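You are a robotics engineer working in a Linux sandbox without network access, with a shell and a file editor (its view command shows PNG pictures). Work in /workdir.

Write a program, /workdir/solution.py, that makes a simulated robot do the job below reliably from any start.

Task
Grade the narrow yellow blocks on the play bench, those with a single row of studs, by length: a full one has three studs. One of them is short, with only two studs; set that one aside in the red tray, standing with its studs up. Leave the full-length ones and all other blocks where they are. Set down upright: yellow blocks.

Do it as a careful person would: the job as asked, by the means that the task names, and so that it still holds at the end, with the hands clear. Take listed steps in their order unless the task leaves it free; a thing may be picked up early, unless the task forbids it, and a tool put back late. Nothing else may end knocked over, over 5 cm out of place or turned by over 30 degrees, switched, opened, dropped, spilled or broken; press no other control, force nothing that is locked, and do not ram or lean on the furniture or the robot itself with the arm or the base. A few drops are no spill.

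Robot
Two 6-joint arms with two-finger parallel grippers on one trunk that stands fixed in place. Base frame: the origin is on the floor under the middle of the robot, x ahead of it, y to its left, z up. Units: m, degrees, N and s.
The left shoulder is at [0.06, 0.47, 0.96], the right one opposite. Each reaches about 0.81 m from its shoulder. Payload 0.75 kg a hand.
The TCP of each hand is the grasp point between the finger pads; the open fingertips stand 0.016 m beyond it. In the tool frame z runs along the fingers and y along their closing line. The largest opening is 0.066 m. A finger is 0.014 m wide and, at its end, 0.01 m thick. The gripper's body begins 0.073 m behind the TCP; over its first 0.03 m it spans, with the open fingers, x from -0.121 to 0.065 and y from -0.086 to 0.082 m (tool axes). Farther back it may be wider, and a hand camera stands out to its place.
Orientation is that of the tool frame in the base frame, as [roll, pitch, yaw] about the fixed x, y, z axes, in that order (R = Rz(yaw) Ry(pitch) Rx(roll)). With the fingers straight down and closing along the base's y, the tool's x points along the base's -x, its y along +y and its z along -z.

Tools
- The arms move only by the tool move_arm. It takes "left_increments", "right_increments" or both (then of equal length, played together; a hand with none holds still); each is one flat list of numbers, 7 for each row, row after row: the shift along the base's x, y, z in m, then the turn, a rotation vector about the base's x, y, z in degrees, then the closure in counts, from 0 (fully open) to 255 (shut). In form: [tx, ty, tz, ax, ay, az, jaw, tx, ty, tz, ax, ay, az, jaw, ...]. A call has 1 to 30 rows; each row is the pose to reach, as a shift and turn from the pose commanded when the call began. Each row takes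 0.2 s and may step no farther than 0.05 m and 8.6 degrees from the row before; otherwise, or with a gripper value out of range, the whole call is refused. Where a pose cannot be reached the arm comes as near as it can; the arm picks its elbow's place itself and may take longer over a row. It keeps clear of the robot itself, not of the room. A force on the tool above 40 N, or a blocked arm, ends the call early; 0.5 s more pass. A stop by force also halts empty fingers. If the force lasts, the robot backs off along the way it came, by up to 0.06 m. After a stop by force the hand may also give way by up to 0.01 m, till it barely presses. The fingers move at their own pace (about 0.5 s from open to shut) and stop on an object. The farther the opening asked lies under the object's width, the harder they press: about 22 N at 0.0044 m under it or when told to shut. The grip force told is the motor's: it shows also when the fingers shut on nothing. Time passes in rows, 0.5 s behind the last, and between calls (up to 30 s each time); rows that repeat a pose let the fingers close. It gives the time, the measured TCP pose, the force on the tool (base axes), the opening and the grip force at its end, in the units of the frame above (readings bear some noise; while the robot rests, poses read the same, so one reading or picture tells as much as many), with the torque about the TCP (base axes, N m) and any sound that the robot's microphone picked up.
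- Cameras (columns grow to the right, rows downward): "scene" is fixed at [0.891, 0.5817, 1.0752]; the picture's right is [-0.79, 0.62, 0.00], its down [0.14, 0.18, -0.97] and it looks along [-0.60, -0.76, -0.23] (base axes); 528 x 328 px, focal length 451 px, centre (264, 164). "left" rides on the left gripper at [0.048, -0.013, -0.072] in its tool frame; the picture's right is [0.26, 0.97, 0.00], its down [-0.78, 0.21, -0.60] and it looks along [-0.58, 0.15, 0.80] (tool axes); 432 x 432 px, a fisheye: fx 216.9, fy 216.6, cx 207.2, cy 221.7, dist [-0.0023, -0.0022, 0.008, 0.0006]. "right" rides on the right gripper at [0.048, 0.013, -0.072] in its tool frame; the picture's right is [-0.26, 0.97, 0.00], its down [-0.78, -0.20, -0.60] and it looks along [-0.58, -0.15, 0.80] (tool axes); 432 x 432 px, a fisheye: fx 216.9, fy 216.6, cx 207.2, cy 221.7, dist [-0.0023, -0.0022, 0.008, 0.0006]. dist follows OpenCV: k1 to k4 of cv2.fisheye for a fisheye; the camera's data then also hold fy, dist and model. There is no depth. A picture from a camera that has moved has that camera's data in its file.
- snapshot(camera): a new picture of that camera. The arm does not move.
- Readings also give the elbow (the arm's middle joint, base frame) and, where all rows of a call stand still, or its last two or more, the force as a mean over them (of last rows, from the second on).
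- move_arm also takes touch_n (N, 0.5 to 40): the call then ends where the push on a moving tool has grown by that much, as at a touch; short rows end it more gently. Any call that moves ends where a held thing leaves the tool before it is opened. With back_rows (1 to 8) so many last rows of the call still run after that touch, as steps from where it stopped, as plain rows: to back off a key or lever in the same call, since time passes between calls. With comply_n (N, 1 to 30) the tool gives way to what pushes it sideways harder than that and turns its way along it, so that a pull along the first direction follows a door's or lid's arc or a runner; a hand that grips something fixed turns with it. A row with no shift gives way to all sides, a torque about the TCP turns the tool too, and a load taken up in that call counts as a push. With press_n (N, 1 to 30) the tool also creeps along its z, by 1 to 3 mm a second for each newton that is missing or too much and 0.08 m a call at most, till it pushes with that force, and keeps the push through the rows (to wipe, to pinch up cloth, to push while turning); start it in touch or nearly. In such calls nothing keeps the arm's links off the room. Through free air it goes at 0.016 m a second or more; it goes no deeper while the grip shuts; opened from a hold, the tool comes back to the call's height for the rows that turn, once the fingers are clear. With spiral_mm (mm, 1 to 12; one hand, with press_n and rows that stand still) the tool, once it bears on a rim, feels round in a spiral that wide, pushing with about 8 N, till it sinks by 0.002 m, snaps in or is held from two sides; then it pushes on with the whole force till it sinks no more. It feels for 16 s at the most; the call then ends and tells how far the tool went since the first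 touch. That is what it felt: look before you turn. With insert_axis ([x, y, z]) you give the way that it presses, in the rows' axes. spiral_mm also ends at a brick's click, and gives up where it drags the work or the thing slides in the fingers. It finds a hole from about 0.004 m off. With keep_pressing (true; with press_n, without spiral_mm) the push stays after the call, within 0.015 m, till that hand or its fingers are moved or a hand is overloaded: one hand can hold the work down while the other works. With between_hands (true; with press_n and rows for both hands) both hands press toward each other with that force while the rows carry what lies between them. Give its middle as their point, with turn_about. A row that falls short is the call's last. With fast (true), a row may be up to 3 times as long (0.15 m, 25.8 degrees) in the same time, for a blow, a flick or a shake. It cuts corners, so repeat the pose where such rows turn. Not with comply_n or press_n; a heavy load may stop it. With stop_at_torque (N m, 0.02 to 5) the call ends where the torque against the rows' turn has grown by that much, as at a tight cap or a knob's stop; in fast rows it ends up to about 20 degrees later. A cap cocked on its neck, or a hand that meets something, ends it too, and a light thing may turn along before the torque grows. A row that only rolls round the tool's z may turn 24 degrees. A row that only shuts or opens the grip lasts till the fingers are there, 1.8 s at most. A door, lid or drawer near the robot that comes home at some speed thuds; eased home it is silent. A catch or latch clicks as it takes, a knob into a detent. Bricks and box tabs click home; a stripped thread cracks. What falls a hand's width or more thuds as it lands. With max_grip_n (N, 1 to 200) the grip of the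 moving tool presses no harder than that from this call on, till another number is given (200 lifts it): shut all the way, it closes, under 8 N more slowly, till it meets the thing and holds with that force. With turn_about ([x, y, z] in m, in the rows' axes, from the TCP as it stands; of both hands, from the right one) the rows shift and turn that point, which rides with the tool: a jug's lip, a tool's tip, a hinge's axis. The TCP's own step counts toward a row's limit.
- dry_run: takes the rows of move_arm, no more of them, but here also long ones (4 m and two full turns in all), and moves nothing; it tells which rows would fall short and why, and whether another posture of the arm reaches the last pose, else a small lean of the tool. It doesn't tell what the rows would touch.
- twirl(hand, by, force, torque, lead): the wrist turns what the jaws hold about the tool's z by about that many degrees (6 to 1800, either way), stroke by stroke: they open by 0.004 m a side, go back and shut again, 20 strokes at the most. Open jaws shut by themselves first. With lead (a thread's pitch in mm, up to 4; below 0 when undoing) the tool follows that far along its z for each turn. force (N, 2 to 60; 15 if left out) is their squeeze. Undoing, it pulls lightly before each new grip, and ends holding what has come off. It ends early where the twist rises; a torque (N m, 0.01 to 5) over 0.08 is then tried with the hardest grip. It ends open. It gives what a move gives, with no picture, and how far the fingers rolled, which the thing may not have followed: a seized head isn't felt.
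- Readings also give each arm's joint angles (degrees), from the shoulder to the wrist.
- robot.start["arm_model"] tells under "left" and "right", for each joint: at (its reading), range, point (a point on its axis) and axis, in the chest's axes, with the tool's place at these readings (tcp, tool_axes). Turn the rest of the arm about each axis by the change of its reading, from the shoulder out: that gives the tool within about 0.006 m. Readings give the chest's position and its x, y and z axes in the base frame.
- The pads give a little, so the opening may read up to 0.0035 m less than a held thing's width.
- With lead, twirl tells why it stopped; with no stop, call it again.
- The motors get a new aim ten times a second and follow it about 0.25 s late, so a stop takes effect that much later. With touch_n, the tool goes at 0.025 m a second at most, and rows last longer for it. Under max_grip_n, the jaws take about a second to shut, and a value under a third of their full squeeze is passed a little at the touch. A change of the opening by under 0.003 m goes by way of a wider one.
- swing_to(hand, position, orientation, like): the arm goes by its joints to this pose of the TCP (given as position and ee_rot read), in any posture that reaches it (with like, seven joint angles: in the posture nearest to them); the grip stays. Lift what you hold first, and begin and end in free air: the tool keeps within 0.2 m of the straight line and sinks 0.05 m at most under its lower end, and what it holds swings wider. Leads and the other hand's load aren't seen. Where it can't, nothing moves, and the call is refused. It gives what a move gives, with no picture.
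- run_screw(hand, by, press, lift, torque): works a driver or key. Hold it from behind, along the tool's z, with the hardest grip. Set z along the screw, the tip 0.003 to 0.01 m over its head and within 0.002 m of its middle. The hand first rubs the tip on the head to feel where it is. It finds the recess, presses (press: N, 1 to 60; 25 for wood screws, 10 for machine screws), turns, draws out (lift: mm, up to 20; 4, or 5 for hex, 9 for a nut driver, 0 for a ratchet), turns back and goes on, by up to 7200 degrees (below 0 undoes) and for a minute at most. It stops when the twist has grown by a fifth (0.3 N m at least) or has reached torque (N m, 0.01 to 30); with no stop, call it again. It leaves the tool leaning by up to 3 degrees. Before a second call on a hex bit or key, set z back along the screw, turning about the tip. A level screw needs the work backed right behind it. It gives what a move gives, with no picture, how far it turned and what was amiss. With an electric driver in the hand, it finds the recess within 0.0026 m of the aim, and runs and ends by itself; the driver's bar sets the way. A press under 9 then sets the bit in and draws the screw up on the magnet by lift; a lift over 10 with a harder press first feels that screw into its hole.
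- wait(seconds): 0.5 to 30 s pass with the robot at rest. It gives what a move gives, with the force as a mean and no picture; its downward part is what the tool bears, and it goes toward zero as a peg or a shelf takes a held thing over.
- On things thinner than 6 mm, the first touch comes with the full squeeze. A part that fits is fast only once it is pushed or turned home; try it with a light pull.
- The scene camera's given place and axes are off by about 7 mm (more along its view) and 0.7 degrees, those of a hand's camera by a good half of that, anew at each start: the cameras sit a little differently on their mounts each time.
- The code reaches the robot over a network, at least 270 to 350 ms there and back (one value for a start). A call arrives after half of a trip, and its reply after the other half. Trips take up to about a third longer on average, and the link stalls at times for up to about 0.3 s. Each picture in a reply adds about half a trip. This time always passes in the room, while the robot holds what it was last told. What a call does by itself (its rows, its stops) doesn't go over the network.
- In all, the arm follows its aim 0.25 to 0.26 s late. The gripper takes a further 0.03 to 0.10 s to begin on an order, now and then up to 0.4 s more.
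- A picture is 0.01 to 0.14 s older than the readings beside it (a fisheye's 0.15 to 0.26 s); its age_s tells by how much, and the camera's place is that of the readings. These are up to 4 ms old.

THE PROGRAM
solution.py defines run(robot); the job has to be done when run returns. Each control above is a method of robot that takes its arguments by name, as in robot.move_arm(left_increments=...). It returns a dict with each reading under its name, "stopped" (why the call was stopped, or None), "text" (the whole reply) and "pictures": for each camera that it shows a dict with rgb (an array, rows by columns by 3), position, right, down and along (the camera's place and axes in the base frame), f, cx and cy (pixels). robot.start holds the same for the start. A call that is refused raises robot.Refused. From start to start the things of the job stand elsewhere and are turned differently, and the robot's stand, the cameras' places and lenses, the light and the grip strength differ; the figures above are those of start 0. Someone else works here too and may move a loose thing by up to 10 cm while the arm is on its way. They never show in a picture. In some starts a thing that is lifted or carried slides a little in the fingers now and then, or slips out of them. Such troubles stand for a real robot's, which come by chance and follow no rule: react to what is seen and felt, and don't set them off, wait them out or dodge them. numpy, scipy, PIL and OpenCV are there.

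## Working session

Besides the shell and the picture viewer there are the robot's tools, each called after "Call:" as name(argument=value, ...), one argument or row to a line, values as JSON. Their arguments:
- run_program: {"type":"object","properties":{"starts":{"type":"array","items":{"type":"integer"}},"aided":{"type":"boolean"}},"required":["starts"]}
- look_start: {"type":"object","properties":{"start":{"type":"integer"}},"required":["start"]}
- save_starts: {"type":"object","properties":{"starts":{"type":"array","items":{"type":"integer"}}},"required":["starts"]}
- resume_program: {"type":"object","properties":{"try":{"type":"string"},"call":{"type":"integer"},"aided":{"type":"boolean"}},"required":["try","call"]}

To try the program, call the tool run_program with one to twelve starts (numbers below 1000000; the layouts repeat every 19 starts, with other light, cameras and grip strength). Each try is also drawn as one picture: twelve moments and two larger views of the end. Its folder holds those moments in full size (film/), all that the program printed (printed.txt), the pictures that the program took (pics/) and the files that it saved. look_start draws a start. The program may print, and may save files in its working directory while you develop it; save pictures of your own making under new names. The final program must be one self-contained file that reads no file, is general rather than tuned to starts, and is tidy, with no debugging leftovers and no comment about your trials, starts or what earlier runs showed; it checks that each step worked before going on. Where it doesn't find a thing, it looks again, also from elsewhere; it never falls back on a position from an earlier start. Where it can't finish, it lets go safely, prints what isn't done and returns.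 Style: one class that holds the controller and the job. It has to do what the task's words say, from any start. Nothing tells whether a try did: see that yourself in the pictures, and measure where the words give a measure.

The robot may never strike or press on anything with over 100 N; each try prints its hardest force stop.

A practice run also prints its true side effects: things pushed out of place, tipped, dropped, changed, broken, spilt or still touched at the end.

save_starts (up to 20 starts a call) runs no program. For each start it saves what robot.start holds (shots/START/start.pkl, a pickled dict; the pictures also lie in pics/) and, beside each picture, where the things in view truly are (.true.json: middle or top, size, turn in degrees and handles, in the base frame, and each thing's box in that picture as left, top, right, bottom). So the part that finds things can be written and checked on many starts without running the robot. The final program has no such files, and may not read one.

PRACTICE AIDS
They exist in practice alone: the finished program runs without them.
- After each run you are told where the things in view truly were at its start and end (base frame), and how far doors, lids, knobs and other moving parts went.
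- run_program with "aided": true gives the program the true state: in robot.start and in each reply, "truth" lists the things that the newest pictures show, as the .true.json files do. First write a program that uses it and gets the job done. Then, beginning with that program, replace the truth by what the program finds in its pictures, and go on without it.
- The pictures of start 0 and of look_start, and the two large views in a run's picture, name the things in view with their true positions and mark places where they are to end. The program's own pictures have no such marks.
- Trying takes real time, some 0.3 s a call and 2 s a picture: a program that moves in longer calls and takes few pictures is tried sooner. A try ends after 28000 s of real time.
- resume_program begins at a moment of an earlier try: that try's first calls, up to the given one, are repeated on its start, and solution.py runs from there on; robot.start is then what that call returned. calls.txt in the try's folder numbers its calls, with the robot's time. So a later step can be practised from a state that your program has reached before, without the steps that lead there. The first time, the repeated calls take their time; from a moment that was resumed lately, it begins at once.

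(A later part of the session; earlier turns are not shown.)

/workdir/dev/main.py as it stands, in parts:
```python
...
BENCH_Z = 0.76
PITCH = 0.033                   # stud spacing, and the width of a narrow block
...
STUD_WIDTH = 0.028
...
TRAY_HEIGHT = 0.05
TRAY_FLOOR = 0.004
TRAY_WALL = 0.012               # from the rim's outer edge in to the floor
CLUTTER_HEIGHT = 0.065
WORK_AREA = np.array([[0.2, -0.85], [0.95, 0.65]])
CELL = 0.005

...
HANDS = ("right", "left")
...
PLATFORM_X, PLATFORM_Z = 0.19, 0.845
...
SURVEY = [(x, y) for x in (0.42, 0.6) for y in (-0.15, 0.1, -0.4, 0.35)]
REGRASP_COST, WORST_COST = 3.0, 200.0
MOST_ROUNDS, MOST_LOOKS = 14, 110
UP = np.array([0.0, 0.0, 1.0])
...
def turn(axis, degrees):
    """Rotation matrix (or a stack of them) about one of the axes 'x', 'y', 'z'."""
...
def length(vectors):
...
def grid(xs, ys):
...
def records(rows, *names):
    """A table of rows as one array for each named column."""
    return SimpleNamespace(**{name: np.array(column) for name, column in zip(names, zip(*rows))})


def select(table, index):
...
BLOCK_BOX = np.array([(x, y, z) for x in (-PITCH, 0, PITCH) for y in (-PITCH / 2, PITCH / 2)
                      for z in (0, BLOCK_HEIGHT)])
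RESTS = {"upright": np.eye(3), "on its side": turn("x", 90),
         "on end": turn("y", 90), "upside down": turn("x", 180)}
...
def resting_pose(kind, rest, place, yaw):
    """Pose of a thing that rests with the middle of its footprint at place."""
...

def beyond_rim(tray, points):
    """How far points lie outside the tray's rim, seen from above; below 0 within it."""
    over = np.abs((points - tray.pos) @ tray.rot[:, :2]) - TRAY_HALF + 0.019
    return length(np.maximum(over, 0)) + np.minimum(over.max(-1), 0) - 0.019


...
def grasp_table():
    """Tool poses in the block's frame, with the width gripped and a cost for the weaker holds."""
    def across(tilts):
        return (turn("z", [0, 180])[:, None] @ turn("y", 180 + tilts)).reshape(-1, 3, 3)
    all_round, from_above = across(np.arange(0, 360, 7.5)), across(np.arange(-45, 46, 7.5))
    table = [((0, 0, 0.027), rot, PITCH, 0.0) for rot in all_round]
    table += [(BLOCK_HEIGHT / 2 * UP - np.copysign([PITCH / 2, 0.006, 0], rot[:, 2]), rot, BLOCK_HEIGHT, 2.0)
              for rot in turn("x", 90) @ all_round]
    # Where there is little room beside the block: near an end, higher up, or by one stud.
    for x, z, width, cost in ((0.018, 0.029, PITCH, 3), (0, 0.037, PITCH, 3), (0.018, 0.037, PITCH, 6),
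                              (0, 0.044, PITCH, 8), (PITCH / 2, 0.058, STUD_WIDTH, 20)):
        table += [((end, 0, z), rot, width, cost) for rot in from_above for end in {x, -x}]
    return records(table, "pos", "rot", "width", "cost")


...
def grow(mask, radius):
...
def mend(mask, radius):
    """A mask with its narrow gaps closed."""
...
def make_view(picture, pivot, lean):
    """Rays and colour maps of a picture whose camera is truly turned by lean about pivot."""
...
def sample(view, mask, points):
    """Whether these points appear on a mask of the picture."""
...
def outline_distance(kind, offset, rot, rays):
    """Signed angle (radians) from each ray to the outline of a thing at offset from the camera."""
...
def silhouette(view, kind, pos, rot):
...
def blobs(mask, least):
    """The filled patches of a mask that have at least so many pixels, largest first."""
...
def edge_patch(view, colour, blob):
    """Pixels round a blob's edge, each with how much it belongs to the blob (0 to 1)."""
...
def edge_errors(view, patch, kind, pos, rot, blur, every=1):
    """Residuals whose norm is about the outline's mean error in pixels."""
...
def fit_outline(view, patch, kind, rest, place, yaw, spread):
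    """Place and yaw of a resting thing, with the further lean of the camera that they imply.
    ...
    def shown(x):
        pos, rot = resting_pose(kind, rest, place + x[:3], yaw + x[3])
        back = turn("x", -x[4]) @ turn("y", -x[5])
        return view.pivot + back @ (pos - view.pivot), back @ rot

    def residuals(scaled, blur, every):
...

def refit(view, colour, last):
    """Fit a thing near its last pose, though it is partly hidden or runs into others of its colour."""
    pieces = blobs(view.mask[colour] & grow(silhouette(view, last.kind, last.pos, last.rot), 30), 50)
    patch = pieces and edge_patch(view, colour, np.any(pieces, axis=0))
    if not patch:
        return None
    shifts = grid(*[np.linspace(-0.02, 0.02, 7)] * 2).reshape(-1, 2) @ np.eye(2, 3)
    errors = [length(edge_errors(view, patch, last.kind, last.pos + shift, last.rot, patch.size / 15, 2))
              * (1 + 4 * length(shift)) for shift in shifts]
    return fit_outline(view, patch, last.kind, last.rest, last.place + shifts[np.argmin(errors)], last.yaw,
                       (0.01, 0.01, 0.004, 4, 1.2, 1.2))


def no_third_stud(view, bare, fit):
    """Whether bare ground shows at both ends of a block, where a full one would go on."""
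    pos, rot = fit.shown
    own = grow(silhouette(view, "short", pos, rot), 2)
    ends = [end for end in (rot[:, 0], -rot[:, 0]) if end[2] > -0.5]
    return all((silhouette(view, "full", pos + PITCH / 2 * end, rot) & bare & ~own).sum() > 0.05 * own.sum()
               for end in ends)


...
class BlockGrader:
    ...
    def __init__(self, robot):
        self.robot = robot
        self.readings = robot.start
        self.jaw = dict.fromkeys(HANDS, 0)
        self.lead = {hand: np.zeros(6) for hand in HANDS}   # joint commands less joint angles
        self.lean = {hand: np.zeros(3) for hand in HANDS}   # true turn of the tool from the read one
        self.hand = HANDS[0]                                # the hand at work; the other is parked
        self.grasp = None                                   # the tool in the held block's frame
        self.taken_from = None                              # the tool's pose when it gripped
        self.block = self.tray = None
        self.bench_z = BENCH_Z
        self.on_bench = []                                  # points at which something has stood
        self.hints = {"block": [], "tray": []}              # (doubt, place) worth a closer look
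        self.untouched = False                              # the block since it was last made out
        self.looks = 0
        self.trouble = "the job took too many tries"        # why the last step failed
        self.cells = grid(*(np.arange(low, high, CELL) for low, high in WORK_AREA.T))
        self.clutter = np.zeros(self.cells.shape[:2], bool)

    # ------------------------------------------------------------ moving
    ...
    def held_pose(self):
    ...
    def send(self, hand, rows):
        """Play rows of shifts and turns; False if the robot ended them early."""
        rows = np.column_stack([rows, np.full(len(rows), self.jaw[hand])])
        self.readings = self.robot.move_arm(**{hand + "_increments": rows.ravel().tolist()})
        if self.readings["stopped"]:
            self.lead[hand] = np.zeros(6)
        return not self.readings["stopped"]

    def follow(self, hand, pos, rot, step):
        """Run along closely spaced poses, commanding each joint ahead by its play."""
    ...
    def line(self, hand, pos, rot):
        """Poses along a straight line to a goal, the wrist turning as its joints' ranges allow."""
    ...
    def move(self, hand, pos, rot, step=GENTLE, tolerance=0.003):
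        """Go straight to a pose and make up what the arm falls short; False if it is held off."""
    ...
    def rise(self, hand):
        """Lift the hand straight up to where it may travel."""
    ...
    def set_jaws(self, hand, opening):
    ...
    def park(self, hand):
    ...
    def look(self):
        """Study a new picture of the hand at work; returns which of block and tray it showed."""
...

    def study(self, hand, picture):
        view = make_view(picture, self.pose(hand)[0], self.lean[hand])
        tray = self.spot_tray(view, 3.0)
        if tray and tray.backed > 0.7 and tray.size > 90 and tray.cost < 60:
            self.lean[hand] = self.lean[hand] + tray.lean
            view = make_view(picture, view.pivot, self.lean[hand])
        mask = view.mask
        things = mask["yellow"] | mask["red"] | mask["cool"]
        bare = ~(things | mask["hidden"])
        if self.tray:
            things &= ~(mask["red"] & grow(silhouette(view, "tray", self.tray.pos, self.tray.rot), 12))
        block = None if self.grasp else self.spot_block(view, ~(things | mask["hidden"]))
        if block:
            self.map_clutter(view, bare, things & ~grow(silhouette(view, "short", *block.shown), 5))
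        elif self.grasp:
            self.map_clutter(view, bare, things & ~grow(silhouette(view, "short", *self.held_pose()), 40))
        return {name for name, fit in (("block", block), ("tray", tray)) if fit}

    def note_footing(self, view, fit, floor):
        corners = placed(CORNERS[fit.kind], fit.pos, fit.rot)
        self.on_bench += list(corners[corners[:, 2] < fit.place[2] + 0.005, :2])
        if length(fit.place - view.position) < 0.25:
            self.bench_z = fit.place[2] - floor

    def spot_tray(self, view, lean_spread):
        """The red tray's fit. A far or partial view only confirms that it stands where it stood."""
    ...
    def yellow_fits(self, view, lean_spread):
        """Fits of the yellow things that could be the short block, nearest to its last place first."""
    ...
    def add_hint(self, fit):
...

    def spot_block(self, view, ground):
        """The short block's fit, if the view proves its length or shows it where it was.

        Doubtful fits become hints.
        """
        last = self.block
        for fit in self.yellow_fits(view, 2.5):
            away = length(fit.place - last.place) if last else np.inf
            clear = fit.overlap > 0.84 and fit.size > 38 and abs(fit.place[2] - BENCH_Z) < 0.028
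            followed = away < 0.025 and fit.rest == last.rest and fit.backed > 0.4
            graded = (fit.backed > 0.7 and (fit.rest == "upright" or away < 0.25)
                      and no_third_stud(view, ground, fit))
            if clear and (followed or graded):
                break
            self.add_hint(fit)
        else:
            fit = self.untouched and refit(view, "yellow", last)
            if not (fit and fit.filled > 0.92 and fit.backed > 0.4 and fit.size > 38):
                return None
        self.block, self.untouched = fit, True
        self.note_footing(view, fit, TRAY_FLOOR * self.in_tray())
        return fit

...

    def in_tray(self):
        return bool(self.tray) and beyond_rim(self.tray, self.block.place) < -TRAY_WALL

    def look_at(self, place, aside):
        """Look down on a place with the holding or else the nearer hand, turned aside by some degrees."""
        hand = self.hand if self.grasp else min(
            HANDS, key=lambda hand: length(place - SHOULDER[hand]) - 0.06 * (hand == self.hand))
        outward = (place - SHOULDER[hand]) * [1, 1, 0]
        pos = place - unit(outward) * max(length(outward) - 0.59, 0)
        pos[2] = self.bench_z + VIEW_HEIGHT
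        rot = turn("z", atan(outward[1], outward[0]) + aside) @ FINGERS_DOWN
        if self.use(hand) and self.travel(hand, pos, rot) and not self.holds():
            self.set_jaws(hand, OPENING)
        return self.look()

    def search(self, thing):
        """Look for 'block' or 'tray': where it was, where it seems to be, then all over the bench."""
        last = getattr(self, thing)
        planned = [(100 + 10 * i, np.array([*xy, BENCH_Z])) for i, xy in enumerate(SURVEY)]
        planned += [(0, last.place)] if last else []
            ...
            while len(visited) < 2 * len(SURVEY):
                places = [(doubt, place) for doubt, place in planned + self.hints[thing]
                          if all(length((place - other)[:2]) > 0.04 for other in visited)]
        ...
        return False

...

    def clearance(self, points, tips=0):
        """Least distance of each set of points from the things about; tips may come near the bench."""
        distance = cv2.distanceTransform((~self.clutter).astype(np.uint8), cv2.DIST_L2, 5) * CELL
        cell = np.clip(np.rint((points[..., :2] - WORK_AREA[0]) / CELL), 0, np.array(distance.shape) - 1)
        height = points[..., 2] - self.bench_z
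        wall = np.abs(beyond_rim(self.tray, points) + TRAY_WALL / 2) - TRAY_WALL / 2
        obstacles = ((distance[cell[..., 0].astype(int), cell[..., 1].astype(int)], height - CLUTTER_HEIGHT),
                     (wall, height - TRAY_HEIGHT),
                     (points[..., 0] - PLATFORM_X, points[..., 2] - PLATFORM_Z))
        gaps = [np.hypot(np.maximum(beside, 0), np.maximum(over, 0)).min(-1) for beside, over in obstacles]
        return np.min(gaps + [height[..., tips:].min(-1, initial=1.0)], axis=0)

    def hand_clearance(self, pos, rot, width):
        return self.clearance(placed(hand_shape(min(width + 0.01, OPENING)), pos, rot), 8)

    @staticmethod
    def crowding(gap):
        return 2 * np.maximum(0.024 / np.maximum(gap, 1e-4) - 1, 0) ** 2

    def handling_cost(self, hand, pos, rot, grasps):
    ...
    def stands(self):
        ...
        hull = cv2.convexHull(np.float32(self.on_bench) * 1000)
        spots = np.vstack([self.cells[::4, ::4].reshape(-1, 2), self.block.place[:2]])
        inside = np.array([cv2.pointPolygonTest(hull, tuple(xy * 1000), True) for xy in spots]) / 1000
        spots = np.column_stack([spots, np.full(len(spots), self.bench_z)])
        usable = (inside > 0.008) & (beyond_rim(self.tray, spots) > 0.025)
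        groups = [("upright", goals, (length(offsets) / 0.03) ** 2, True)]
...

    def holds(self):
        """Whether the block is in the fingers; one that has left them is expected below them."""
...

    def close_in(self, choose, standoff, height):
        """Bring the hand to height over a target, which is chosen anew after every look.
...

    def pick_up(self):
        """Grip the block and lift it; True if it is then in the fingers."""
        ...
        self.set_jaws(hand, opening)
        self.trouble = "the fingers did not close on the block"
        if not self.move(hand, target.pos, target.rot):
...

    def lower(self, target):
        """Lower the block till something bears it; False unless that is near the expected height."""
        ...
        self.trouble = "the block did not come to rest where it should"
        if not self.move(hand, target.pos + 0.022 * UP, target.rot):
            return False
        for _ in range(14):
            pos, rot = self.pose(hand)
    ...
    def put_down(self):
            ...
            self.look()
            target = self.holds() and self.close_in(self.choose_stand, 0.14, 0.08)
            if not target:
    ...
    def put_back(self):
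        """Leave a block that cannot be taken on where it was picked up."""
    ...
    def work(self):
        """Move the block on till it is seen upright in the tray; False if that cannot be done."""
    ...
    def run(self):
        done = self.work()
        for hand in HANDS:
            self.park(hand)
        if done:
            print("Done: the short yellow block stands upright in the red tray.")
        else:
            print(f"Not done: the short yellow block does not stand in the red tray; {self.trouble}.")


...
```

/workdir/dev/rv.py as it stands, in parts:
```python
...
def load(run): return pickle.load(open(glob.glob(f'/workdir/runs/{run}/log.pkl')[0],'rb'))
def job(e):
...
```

View /workdir/dev/sheet.png

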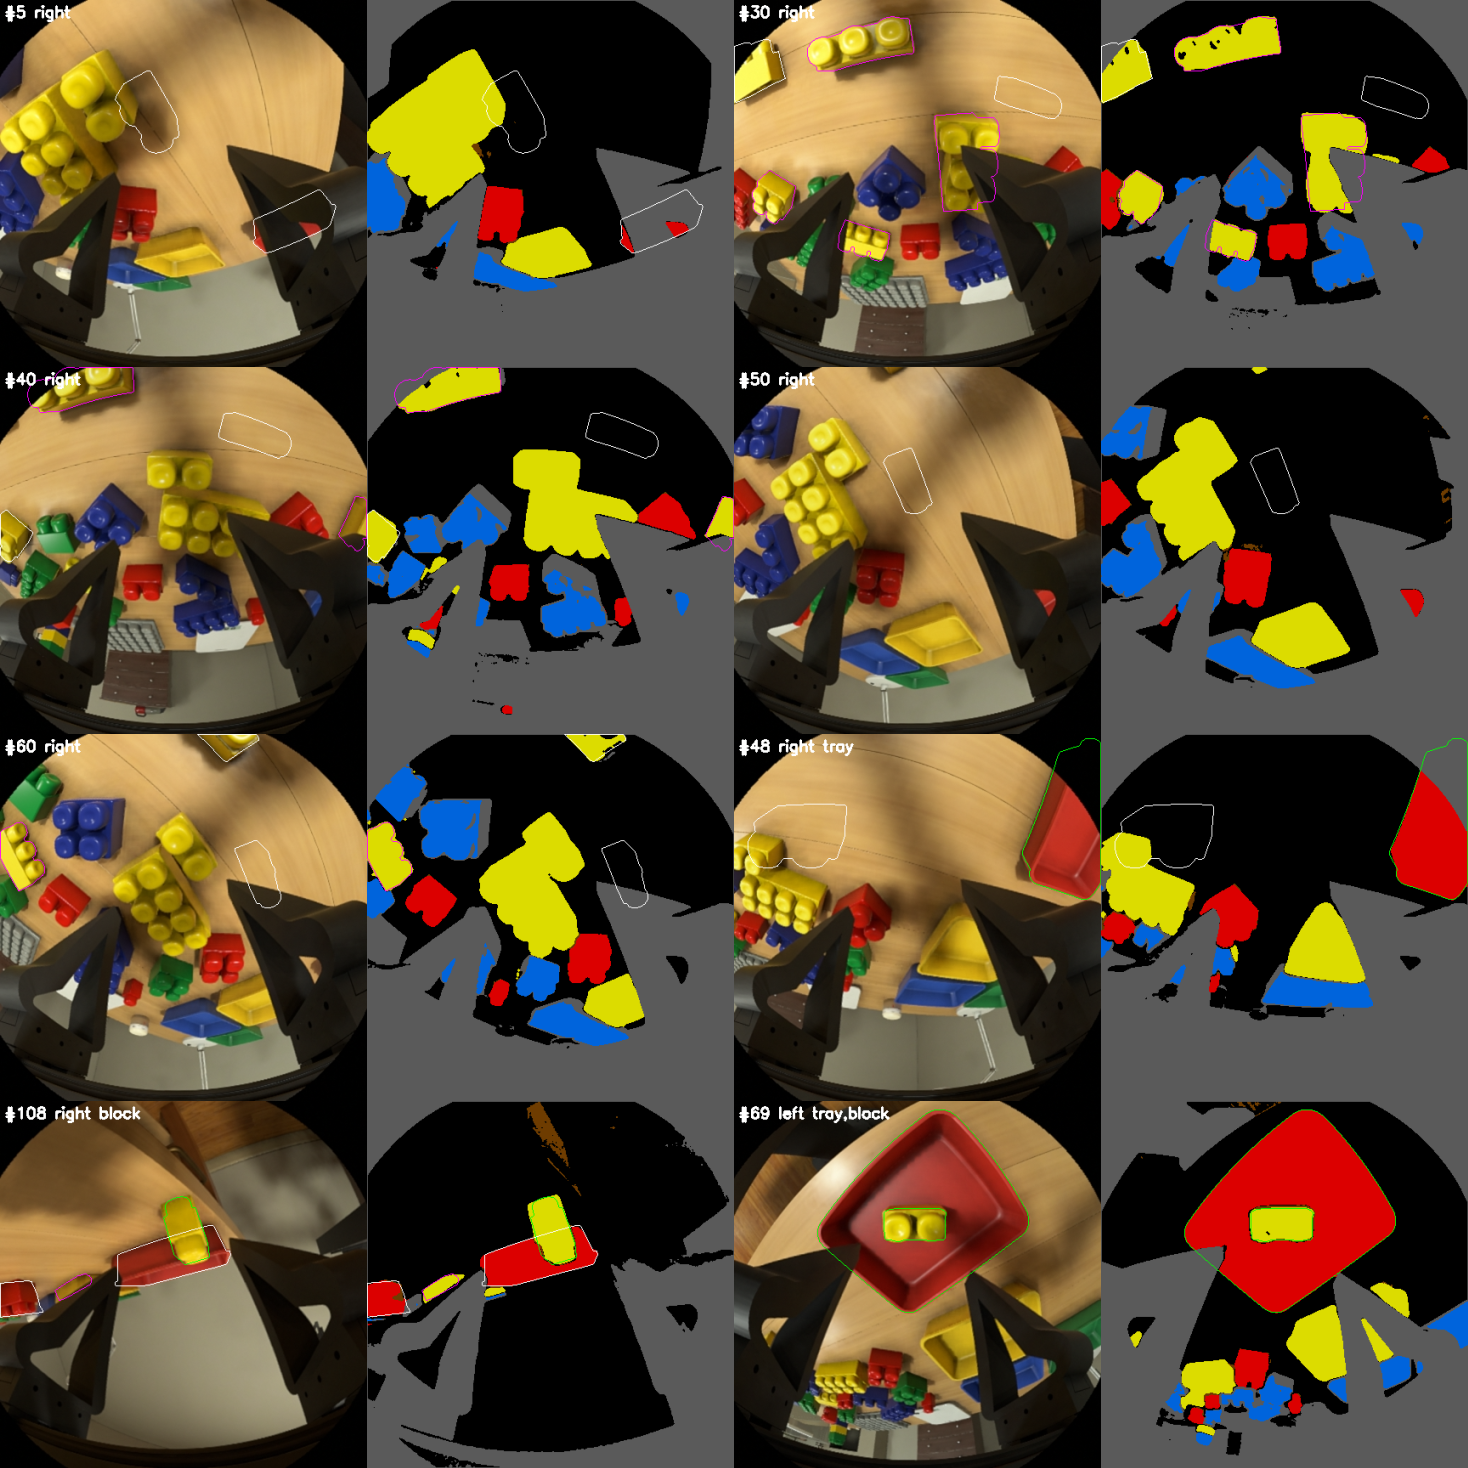

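```bash
cd /workdir; cat > dev/ed.py <<'E'
class Ed:
    def __init__(s,f='/workdir/dev/main.py'): s.f=f; s.s=open(f).read()
    def between(s,a,b,new):
        assert s.s.count(a)==1,(a,s.s.count(a))
        i=s.s.index(a); j=s.s.index(b,i); s.s=s.s[:i]+new+s.s[j:]
    def rep(s,a,b):
        assert s.s.count(a)==1,(a,s.s.count(a)); s.s=s.s.replace(a,b)
    def save(s): open(s.f,'w').write(s.s)
E
cat > dev/edit2.py <<'E'
from ed import Ed
e=Ed()
e.between('def refit(','def no_third_stud(','''def refit(view, colour, last, turns=(0,)):
    """Fit a thing near its last pose, though it is partly hidden or runs into others of its colour."""
    pieces = blobs(view.mask[colour] & grow(silhouette(view, last.kind, last.pos, last.rot), 30), 50)
    patch = pieces and edge_patch(view, colour, np.any(pieces, axis=0))
    if not patch:
        return None

    def misfit(guess):
        pose = resting_pose(last.kind, last.rest, *guess)
        errors = edge_errors(view, patch, last.kind, *pose, patch.size / 15, 2)
        return length(errors) * (1 + 4 * length(guess[0] - last.place))
    shifts = grid(*[np.linspace(-0.02, 0.02, 7)] * 2).reshape(-1, 2) @ np.eye(2, 3)
    guess = min(((last.place + shift, last.yaw + angle) for shift in shifts for angle in turns), key=misfit)
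    return fit_outline(view, patch, last.kind, last.rest, *guess, (0.01, 0.01, 0.004, 6, 1.5, 1.5))


''')
e.rep('''def beyond_rim(''','''def resting(kind, rest, place, yaw):
    pos, rot = resting_pose(kind, rest, place, yaw)
    return SimpleNamespace(kind=kind, rest=rest, place=place, yaw=yaw, pos=pos, rot=rot)


def beyond_rim(''')
e.rep('''    pos, rot = resting_pose(kind, rest, place + x[:3], yaw + x[3])
    return SimpleNamespace(
        kind=kind, rest=rest, place=place + x[:3], yaw=yaw + x[3], pos=pos, rot=rot, shown=shown(x),
''','''    return SimpleNamespace(
        **vars(resting(kind, rest, place + x[:3], yaw + x[3])), shown=shown(x),
''')
e.between('    def study(self','    def note_footing','''    def study(self, hand, picture):
        pivot = self.pose(hand)[0]
        view = make_view(picture, pivot, self.lean[hand])
        tray = self.spot_tray(view, 3.0)
        levelled = tray and tray.backed > 0.7 and tray.size > 90 and tray.cost < 60
        if levelled:
            self.lean[hand] = self.lean[hand] + tray.lean
            view = make_view(picture, pivot, self.lean[hand])
        things = view.mask["yellow"] | view.mask["red"] | view.mask["cool"]
        bare = ~(things | view.mask["hidden"])
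        if self.tray:
            things &= ~(view.mask["red"] & grow(silhouette(view, "tray", self.tray.pos, self.tray.rot), 12))
        block = None if self.grasp else self.spot_block(view, ~(things | view.mask["hidden"]))
        if block:
            things &= ~grow(silhouette(view, "short", *block.shown), 4)
            self.map_bench(make_view(picture, pivot, self.lean[hand] + block.lean), bare, things)
            if block.cost < 30 and not levelled:
                self.lean[hand] = self.lean[hand] + 0.4 * block.lean
        elif self.grasp:
            self.map_bench(view, bare, things & ~grow(silhouette(view, "short", *self.held_pose()), 40))
        return {name for name, fit in (("block", block), ("tray", tray)) if fit}

''')
e.between('    def spot_block(self','    def in_tray(self):','''    def lone_block(self, view, ground):
        """A free-standing block whose length the view proves, or which is where the short one was."""
        for fit in self.yellow_fits(view, 2.5):
            away = length(fit.place - self.block.place) if self.block else np.inf
            clear = (fit.overlap > 0.84 and fit.cost < 100 and fit.size > 38
                     and abs(fit.place[2] - BENCH_Z) < 0.028)
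            followed = away < 0.025 and fit.rest == self.block.rest and fit.backed > 0.4
            graded = (fit.backed > 0.7 and (fit.rest == "upright" or away < 0.25)
                      and no_third_stud(view, ground, fit))
            if clear and (followed or graded):
                return fit
            self.add_hint(fit)
        return None

    def unmoved_block(self, view):
        fit = self.untouched and refit(view, "yellow", self.block)
        return fit if fit and fit.filled > 0.92 and fit.backed > 0.4 and fit.size > 38 else None

    def moved_block(self, view, ground):
        """A short block on a part of the bench that was free, however near other yellow things are."""
        newly = self.free & self.covered(view, view.mask["yellow"])
        for cells in blobs(~mend(~newly, 2), 20)[:2]:
            guess = resting("short", "upright", np.append(self.cells[cells].mean(0), self.bench_z), 0)
            fit = refit(view, "yellow", guess, range(0, 180, 15))
            if (fit and fit.filled > 0.94 and fit.backed > 0.5 and fit.size > 38
                    and self.free[self.footprint(fit, 0)].mean() > 0.7 and no_third_stud(view, ground, fit)):
                return fit
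        return None

    def spot_block(self, view, ground):
        fit = self.lone_block(view, ground) or self.unmoved_block(view) or self.moved_block(view, ground)
        if fit:
            self.block, self.untouched = fit, True
            self.note_footing(view, fit, TRAY_FLOOR * self.in_tray())
        return fit

    def footprint(self, block, margin):
        """The cells of the bench under a block."""
        half = np.ptp(BLOCK_BOX @ RESTS[block.rest].T, axis=0)[:2] / 2
        return np.all(np.abs((self.cells - block.place[:2]) @ turn("z", block.yaw)[:2, :2]) < half + margin, -1)

    def against(self, view, mask, height):
        """The cells near the camera whose point at this height over the bench appears on a mask."""
        points = np.dstack([self.cells, np.full(self.free.shape, self.bench_z + height)])
        return (length(points - view.position) < 0.4) & sample(view, mask, points)

    def covered(self, view, things):
        """The cells that the things on a mask may stand on."""
        return self.against(view, things, 0.004) & self.against(view, things, 0.03)

    def map_bench(self, view, bare, things):
        """Note which cells are free, but for the short block, and which have other things on them."""
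        free = self.against(view, bare, 0.004) | self.against(view, bare, 0.03)
        if not self.grasp:
            free |= self.footprint(self.block, 0.004)
        taken = self.covered(view, ~mend(~things, 2)) & ~free
        self.clutter = self.clutter & ~free | taken
        self.free = self.free & ~taken | free

''')
e.rep('''        self.clutter = np.zeros(self.cells.shape[:2], bool)
''','''        self.free = np.zeros(self.cells.shape[:2], bool)
        self.clutter = np.zeros(self.cells.shape[:2], bool)
''')
e.between('''        planned = [(100 + 10''','''                places = [(doubt''','''        planned = [(130 + 10 * i, np.array([*xy, BENCH_Z])) for i, xy in enumerate(SURVEY)]
        if last:
            planned += [(0, last.place)] + [(110, last.place + [*shift, 0]) for shift in NEARBY]
        for aside in (0, 50):
            visited = []
            while len(visited) < len(planned) + 6:
''')
e.rep('''REGRASP_COST, WORST''','''NEARBY = [(0.07, 0), (0.04, 0.07), (0.04, -0.07), (-0.04, 0.05), (-0.04, -0.05), (0.11, 0.05), (0.11, -0.05)]
REGRASP_COST, WORST''')
e.rep('''        if self.readings["stopped"]:
            self.lead[hand] = np.zeros(6)
''','''        if self.readings["stopped"]:
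            self.lead[hand] = np.zeros(6)
        if self.grasp:
            self.check_hold()
''')
e.between('    def holds(self):','    def close_in(','''    def check_hold(self):
        """Note if the block has left the fingers; it is then expected below them."""
        self.block.place = np.append(self.pose(self.hand)[0][:2], self.bench_z)
        if self.readings[self.hand + "_gripper_width"] < 0.015:
            self.grasp, self.trouble = None, "the block slipped out of the fingers"

    def holds(self):
        return self.grasp is not None

''')
e.between('    def clearance(self','    def hand_clearance','''    def clearance(self, points, tips=0):
        """Least distance of each set of points from the things about; tips may come near the bench."""
        outside, inside = (cv2.distanceTransform(mask.astype(np.uint8), cv2.DIST_L2, 5) * CELL
                           for mask in (~self.clutter, self.clutter))
        cell = np.clip(np.rint((points[..., :2] - WORK_AREA[0]) / CELL), 0, np.array(inside.shape) - 1)
        height = points[..., 2] - self.bench_z
        wall = np.abs(beyond_rim(self.tray, points) + TRAY_WALL / 2) - TRAY_WALL / 2
        obstacles = (((outside - inside)[tuple(np.moveaxis(cell.astype(int), -1, 0))], height - CLUTTER_HEIGHT),
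                     (wall, height - TRAY_HEIGHT),
                     (points[..., 0] - PLATFORM_X, points[..., 2] - PLATFORM_Z))
        gaps = [(np.hypot(np.maximum(beside, 0), np.maximum(over, 0))
                 + np.minimum(np.maximum(beside, over), 0)).min(-1) for beside, over in obstacles]
        return np.min(gaps + [height[..., tips:].min(-1, initial=1.0)], axis=0)

''')
e.rep('''        return 2 * np.maximum(0.024 / np.maximum(gap, 1e-4) - 1, 0) ** 2
''','''        return 2 * (0.024 / np.clip(gap, 0.004, 0.024) - 1) ** 2 + 16000 * np.maximum(0.004 - gap, 0)
''')
e.rep('CELL = 0.005','CELL = 0.0025')
e.rep('self.cells[::4, ::4]','self.cells[::8, ::8]')
e.rep('blobs(~mend(~newly, 2), 20)','blobs(~mend(~newly, 4), 100)')
e.rep('(inside > 0.008)','(inside > 0.01)')
e.rep('''(0, 0.044, PITCH, 8), (PITCH / 2, 0.058, STUD_WIDTH, 20)):''','''(0.025, 0.029, PITCH, 8), (0, 0.044, PITCH, 8), (PITCH / 2, 0.058, STUD_WIDTH, 20)):''')
e.between('''        self.trouble = "the fingers did not close''','''    def lower(''','''        self.trouble, self.untouched = "the fingers did not close on the block", False
        if not self.reach_round(target):
            return False
        if abs(self.set_jaws(hand, 0.0) - target.grasp.width) > 0.006:
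            self.set_jaws(hand, opening)
            return False
        self.grasp, self.taken_from = target.grasp, target
        self.rise(hand)
        return self.holds()

''')
e.rep('''    def pick_up(self):''','''    def reach_round(self, target):
        """Lower the open fingers round the block, trying a little to either side if they are held off."""
        for aside in (0.0, 0.003, -0.003):
            goal = target.pos + aside * target.rot[:, 1]
            if aside:
                self.move(target.hand, np.append(goal[:2], self.pose(target.hand)[0][2] + 0.012), target.rot)
            if self.move(target.hand, goal, target.rot):
                return True
        return False

    def pick_up(self):''')
e.rep('''        if not self.move(hand, target.pos + 0.022 * UP, target.rot):
            return False
        for _ in range(14):''','''        if not self.move(hand, target.pos + 0.026 * UP, target.rot):
            return False
        for _ in range(15):''')
e.rep('''            self.look()
            target = self.holds() and''','''            target = self.holds() and''')
e.rep('''        done = self.work()
        for hand in HANDS:
            self.park(hand)
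''','''        try:
            done = self.work()
        except (GiveUp, self.robot.Refused):
            done = False
        self.put_back()
        for hand in HANDS:
            self.park(hand)
''')
e.save()
E
cd dev; python edit2.py; cat > ev2.py <<'E'
from rv import *
L=load('006_start2'); e=[e for e in L if e[0]==3][0]; j0=job(e); j0.study(e[1],e[2]); print(line(j0.block), j0.free.sum())
import copy
k=0
for e in L:
    if e[0]>3 and e[1]=='right' and length(np.array(e[2]['position'][:2])-[.615,-.346])<.2:
        j=copy.deepcopy(j0); j.readings=e[3]['readings']; t=time.time(); r=j.study(e[1],e[2])
        print(e[0],(np.array(e[2]['position'][:2])-[.615,-.346]).round(2),line(j.block) if 'block' in r else '-','%.1fs'%(time.time()-t)); k+=1
        if k>22:break
E
OMP_NUM_THREADS=1 python ev2.py
```

```text
short upright cost 13 ov 0.96 fill 1.00 back 0.92 size 57 [ 0.578 -0.262  0.755] yaw 78 lean [-2.6 -0.6] 23054
5 [-0.07 -0.01] - 1.4s
7 [-0.09  0.08] - 3.9s
22 [-0.11  0.16] - 3.3s
30 [-0.07 -0.05] - 7.0s
36 [-0.15 -0.07] - 6.1s
38 [-0.03 -0.16] - 5.6s
40 [-0.05 -0.01] - 6.1s
46 [-0.04  0.  ] - 6.6s
50 [-0.06  0.04] short upright cost 1258 ov 0.54 fill 0.96 back 0.73 size 61 [ 0.626 -0.335  0.766] yaw 84 lean [ 1.7 -3.7] 1.5s
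60 [-0.03 -0.04] - 5.1s
66 [-0.08  0.12] - 0.6s
73 [-0.05 -0.09] - 4.3s
75 [-0.02 -0.04] - 2.2s
77 [-0.03  0.02] short upright cost 992 ov 0.54 fill 0.99 back 0.77 size 62 [ 0.62  -0.343  0.757] yaw 82 lean [-0.4 -1.6] 4.4s
79 [-0.05  0.  ] short upright cost 1022 ov 0.57 fill 0.97 back 0.73 size 68 [ 0.63  -0.348  0.761] yaw 85 lean [-0.2 -5.3] 3.5s
94 [-0.1   0.16] - 2.2s
101 [-0.06 -0.05] short upright cost 638 ov 0.67 fill 0.98 back 0.68 size 62 [ 0.634 -0.35   0.767] yaw 84 lean [-1.3 -6.6] 7.7s
103 [-0.18 -0.01] - 7.6s
105 [-0.15 -0.06] - 5.8s
113 [-0.03 -0.17] - 4.4s
115 [-0.02 -0.14] - 4.0s
121 [-0.03 -0.04] - 3.4s
```

```bash
cd /workdir/dev; cp main.py main_v2.py; cat > edit3.py <<'E'
from ed import Ed
e=Ed()
e.between('def edge_patch(','def fit_outline(','''def edge_patch(view, colour, blob):
    """Rays just inside and just outside a blob's visible edge, with their distances from it in pixels."""
    blocked = view.mask["hidden"] | view.mask[colour] | view.mask["yellow"]
    unknown = blocked | view.mask["orange"] if colour == "yellow" else blocked
    known = ~grow(unknown & ~blob, 1)
    inside, outside = (cv2.distanceTransform(mask.astype(np.uint8), cv2.DIST_L2, 5) for mask in (blob, ~blob))
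    depth = np.where(blob, 0.35 - inside, outside - 0.35) + EDGE_SPILL
    chosen = np.flatnonzero((np.abs(np.abs(depth) - 1.6) < 0.5) & ~grow(~known, 2))
    if len(chosen) < 30:
        return None
    chosen = np.random.default_rng(0).permutation(chosen)[:500]
    return SimpleNamespace(rays=view.rays.reshape(-1, 3)[chosen], depth=depth.ravel()[chosen],
                           size=np.sqrt(blob.sum()), blob=blob, known=known, open=~blocked)


def edge_errors(view, patch, kind, pos, rot, reach):
    """Residuals whose norm is about the outline's mean error in pixels; none counts beyond reach."""
    errors = outline_distance(kind, pos - view.position, rot, patch.rays) * view.focal[0] - patch.depth
    return errors / np.sqrt((1 + (errors / reach) ** 2) * len(errors))


''')
e.between('    def residuals(scaled','    x = scaled * spread','''    def residuals(scaled, reach):
        return np.append(8 * edge_errors(view, patch, kind, *shown(scaled * spread), reach), scaled)

    scaled = np.zeros(6)
    for reach in reaches:
        result = least_squares(residuals, scaled, args=(reach,), ftol=1e-3, max_nfev=20)
        scaled = result.x
''')
e.rep('def fit_outline(view, patch, kind, rest, place, yaw, spread):','def fit_outline(view, patch, kind, rest, place, yaw, spread, reaches):')
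e.rep('patch.size / 12, 4))','patch.size / 3))')
e.rep('fit_outline(view, patch, kind, rest, place, yaw, spread)\n','fit_outline(view, patch, kind, rest, place, yaw, spread, (patch.size / 3, 3))\n')
e.rep('*pose, patch.size / 15, 2)','*pose, 5)')
e.rep('(1 + 4 * length(guess[0] - last.place))','(1 + length(guess[0] - last.place))')
e.rep('(0.01, 0.01, 0.004, 6, 1.5, 1.5))','(0.01, 0.01, 0.004, 6, 1.5, 1.5), (5, 2.5))')
e.rep('CELL = 0.0025','CELL = 0.0025\nEDGE_SPILL = 0.3                # pixels by which a colour mask overshoots an edge')
e.save()
E
python edit3.py; export OMP_NUM_THREADS=1; python ev2.py > /tmp/a.txt 2>&1 & python ev.py 22 006_start1 006_start4 006_start0 > /tmp/b.txt 2>&1; wait; cat /tmp/a.txt /tmp/b.txt
```

```text
short upright cost 15 ov 0.97 fill 1.00 back 0.92 size 58 [ 0.578 -0.262  0.757] yaw 78 lean [-2.2 -0.9] 22809
5 [-0.07 -0.01] short upright cost 37 ov 0.54 fill 1.00 back 0.67 size 80 [ 0.611 -0.329  0.762] yaw 84 lean [-2.2  1. ] 1.1s
7 [-0.09  0.08] short upright cost 106 ov 0.64 fill 0.99 back 0.68 size 58 [ 0.616 -0.343  0.758] yaw 85 lean [-0.   0.7] 3.1s
22 [-0.11  0.16] short upright cost 121 ov 0.51 fill 0.99 back 0.67 size 52 [ 0.621 -0.353  0.755] yaw 85 lean [-2.3  0.6] 2.2s
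30 [-0.07 -0.05] short upright cost 74 ov 0.70 fill 1.00 back 0.73 size 59 [ 0.62  -0.348  0.759] yaw 85 lean [-0.7 -0.2] 9.0s
36 [-0.15 -0.07] - 6.9s
38 [-0.03 -0.16] - 5.5s
40 [-0.05 -0.01] short upright cost 99 ov 0.50 fill 1.00 back 0.76 size 58 [ 0.618 -0.351  0.759] yaw 85 lean [-1.6  0.5] 5.4s
46 [-0.04  0.  ] short upright cost 96 ov 0.51 fill 1.00 back 0.76 size 60 [ 0.618 -0.35   0.759] yaw 85 lean [-0.9  0.6] 6.3s
50 [-0.06  0.04] short upright cost 102 ov 0.51 fill 0.99 back 0.75 size 58 [ 0.616 -0.339  0.76 ] yaw 85 lean [-0.2  0.7] 1.2s
60 [-0.03 -0.04] short upright cost 112 ov 0.47 fill 1.00 back 0.81 size 57 [ 0.623 -0.345  0.757] yaw 85 lean [-1.5 -0.9] 3.7s
66 [-0.08  0.12] - 0.4s
73 [-0.05 -0.09] short upright cost 98 ov 0.44 fill 1.00 back 0.75 size 55 [ 0.621 -0.346  0.76 ] yaw 86 lean [-1.3 -0.1] 3.6s
75 [-0.02 -0.04] short upright cost 114 ov 0.47 fill 1.00 back 0.83 size 57 [ 0.623 -0.346  0.758] yaw 85 lean [-1.4 -0.7] 2.6s
77 [-0.03  0.02] short upright cost 98 ov 0.52 fill 1.00 back 0.78 size 61 [ 0.617 -0.343  0.756] yaw 84 lean [-0.5 -0.3] 3.6s
79 [-0.05  0.  ] short upright cost 92 ov 0.53 fill 1.00 back 0.75 size 65 [ 0.618 -0.35   0.758] yaw 85 lean [-1.1  0.7] 3.4s
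94 [-0.1   0.16] short upright cost 130 ov 0.49 fill 0.99 back 0.69 size 50 [ 0.624 -0.349  0.753] yaw 83 lean [-1.4 -0.3] 1.3s
101 [-0.06 -0.05] short upright cost 82 ov 0.65 fill 1.00 back 0.72 size 59 [ 0.62  -0.351  0.759] yaw 85 lean [-2.  -0.3] 7.1s
103 [-0.18 -0.01] short upright cost 127 ov 0.50 fill 1.00 back 0.67 size 50 [ 0.617 -0.347  0.761] yaw 86 lean [-0.8  0.4] 5.3s
105 [-0.15 -0.06] - 7.8s
113 [-0.03 -0.17] - 6.8s
115 [-0.02 -0.14] - 5.9s
121 [-0.03 -0.04] short upright cost 112 ov 0.46 fill 1.00 back 0.81 size 56 [ 0.623 -0.345  0.758] yaw 85 lean [-1.5 -0.4] 3.8s
006_start1
  0r  T c 19 f1.00 b0.67 s101 L 2.3  1.9 E( -8 -10   5)    B ight c 10 o0.96 f1.00 b1.00 s 40 z760 L 0.4  1.8 E( 13 -11   4)
  0l  T c 15 f1.00 b0.93 s159 L-1.6 -0.2 E(  2  -1  -2)    - d265
  3r  -                                                    B ight c  9 o0.97 f1.00 b1.00 s 57 z758 L 1.3  4.0 E(  8  -3   5)
  6l  -                                                    - d148
  9r  T c 27 f0.97 b0.28 s 96 L 3.1  1.3 E(-14  -5   6)    B ight c 55 o0.94 f0.97 b1.00 s 60 z756 L 1.1  2.9 E( 14  -6   5)
 11r  -                                                    B ight c 15 o0.97 f1.00 b1.00 s 63 z753 L 1.9  2.7 E( -2   1   7)
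 14r  -                                                    B ight c 16 o0.98 f1.00 b1.00 s 96 z756 L 0.4  4.2 E(  1   9   6)
 20rH -                                                    - d61
 22rH -                                                    - d59
 24rH -                                                    - d58
 37r  T c 51 f0.99 b0.44 s119 L 1.4  3.9 E( -4   2   5)    B ight c  7 o0.98 f1.00 b1.00 s 58 z761 L 2.1  4.6 E(  9   6   5)
 41l  -                                                    B ight c 16 o0.97 f1.00 b1.00 s 64 z756 L 4.6  2.4 E( -3   6  -3)
 43l  -                                                    B ight c 36 o0.97 f0.99 b0.97 s 78 z755 L 3.8  2.2 E( -2   5  -3)
 49lH -                                                    - d52
 51lH T c123 f0.98 b0.64 s157 L-2.5  0.5 E( -5  -3  -2)    - d52
 53lH T c127 f0.98 b0.64 s181 L-2.0  0.7 E( -6  -0  -2)    - d51
 55lH T c 97 f0.99 b0.44 s202 L-1.3  1.3 E( -2   1  -2)    - d51
 57lH -                                                    - d61
 59lH -                                                    - d51
 61lH T c110 f0.99 b0.63 s200 L-1.8  0.9 E( -3   0  -3)    - d52
 63lH -                                                    - d61
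 65lH -                                                    - d61
006_start4
  0r  -                                                    - d52
  0l  T c  8 f1.00 b0.99 s 96 L 1.0  1.1 E( -4   5   1)    - d237
  3r  T c 14 f1.00 b0.63 s 94 L-0.6 -1.6 E( 12   2   0)    B ight c  6 o0.97 f1.00 b1.00 s 57 z762 L-0.5  1.0 E( -3   2  -1)
  6l  -                                                    B ight c 43 o0.96 f0.99 b0.88 s 71 z760 L 0.4  0.3 E(  2  -7   1)
  9r  T c 38 f0.99 b0.53 s 92 L 0.3 -0.6 E(  3  -5  -1)    B ight c 11 o0.98 f1.00 b1.00 s 67 z763 L-0.4  1.0 E( -2   2  -2)
 11r  T c 46 f0.99 b0.44 s100 L 0.1 -1.1 E(  1  -6  -0)    B ight c  8 o0.98 f1.00 b1.00 s 85 z762 L-1.0  1.5 E( -3   2  -1)
 15rH -                                                    - d51
 17rH -                                                    - d53
 19rH -                                                    - d52
 33r  T c 26 f1.00 b0.67 s115 L-0.7 -1.6 E(  9  -2  -1)    B ight c  6 o0.97 f1.00 b1.00 s 56 z765 L-2.0  2.1 E( -5  -0  -1)
 38l  T c 35 f0.99 b0.88 s122 L 0.6  0.5 E( -6  -3  -0)    B ight c 13 o0.97 f1.00 b1.00 s 67 z762 L-1.1  0.9 E( -2  -2   1)
 40l  T c 42 f0.99 b0.93 s124 L 0.9  0.3 E( -7  -4   0)    B ight c 15 o0.98 f1.00 b1.00 s 78 z762 L-0.9  1.0 E( -3  -1   1)
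 48lH T c150 f0.97 b0.29 s112 L 1.5  1.0 E( -5  12  -1)    - d47
 51lH T c 75 f0.99 b0.75 s155 L 0.8  0.9 E( -3   3   1)    - d46
 54lH T c 70 f1.00 b0.74 s207 L 0.4  0.9 E( -3   1   1)    - d47
 69l  T c 14 f1.00 b0.94 s188 L 0.2  1.3 E(  2  -1   1)    B ight c  6 o0.95 f0.99 b0.84 s 53 z753 L 1.5 -0.1 E(  9  -3  -2)
006_start0
  0r  -                                                    - d263
  0l  -                                                    - d415
  3r  -                                                    B ight c  7 o0.98 f1.00 b1.00 s 57 z757 L 0.0  1.6 E(  0  -4   1)
  5r  -                                                    B ight c 12 o0.98 f1.00 b1.00 s 65 z756 L-0.7  0.7 E(  0  -1   1)
  7r  -                                                    B ight c 30 o0.97 f0.99 b1.00 s 93 z755 L 0.4  0.5 E(  3   0   1)
 12rH -                                                    - d72
 14rH -                                                    - d74
 17rH -                                                    - d76
 30r  T c 63 f0.99 b0.65 s103 L-0.1 -0.4 E(  4  -2   2)    B ight c  9 o0.98 f1.00 b0.99 s 56 z757 L 0.6 -0.9 E(  5  -2   1)
 35l  T c 35 f1.00 b0.47 s185 L-1.4  1.7 E(  3  -5  -1)    B ight c 16 o0.97 f0.99 b1.00 s 67 z757 L 3.4  2.1 E(  2  -0  -3)
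 38l  T c 24 f1.00 b0.32 s194 L-1.8  1.5 E(  8  -6  -2)    B ight c 22 o0.96 f0.98 b1.00 s 93 z758 L 1.0  0.7 E(  2  -1  -3)
 42l  T c  8 f1.00 b0.84 s156 L-1.6  2.1 E( -2  -6  -1)    B ight c 13 o0.97 f1.00 b0.99 s 62 z759 L-0.5  1.6 E(  2  -2  -2)
 44l  T c 15 f0.99 b0.69 s161 L-3.2  2.8 E( -4 -12  -3)    B ight c 18 o0.97 f1.00 b1.00 s 61 z761 L-0.7  2.0 E( -2  -4  -2)
 47l  T c 24 f1.00 b0.47 s172 L-0.9  2.3 E(  2  -4  -1)    B ight c 16 o0.97 f1.00 b1.00 s 60 z757 L 2.8  1.8 E(  2   0  -2)
 54l  T c 16 f1.00 b0.29 s171 L-1.6  2.0 E(  4  -5  -1)    B ight c133 o0.93 f0.95 b0.87 s111 z759 L-0.7  2.0 E(  2  -2  -3)
 60l  T c 12 f1.00 b0.36 s188 L-1.4  1.5 E(  2  -2  -1)    B ight c 14 o0.86 f0.88 b1.00 s 64 z756 L 0.4 -0.7 E(  3  -0  -3)
103l  T c 22 f1.00 b0.41 s169 L-1.5  2.7 E(  2  -6  -1)    B ight c 30 o0.97 f0.99 b0.97 s101 z760 L 0.7  2.3 E(  2  -2  -3)
108r  -                                                    - d190
110r  T c 75 f0.99 b0.57 s103 L-2.2 -1.4 E( 15  -4   5)    B ight c 14 o0.97 f1.00 b0.95 s 59 z755 L 2.0 -2.4 E(  8   1   1)
114l  T c 19 f1.00 b0.42 s195 L-1.1  3.0 E( -1  -3  -1)    B ight c 22 o0.93 f0.96 b1.00 s 64 z757 L 1.8 -0.7 E(  3   0  -3)
120l  T c 12 f1.00 b0.48 s172 L-1.0  2.1 E(  1  -3  -1)    B ight c 19 o0.97 f0.99 b1.00 s 59 z756 L 3.6  0.4 E(  3   3  -3)
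```

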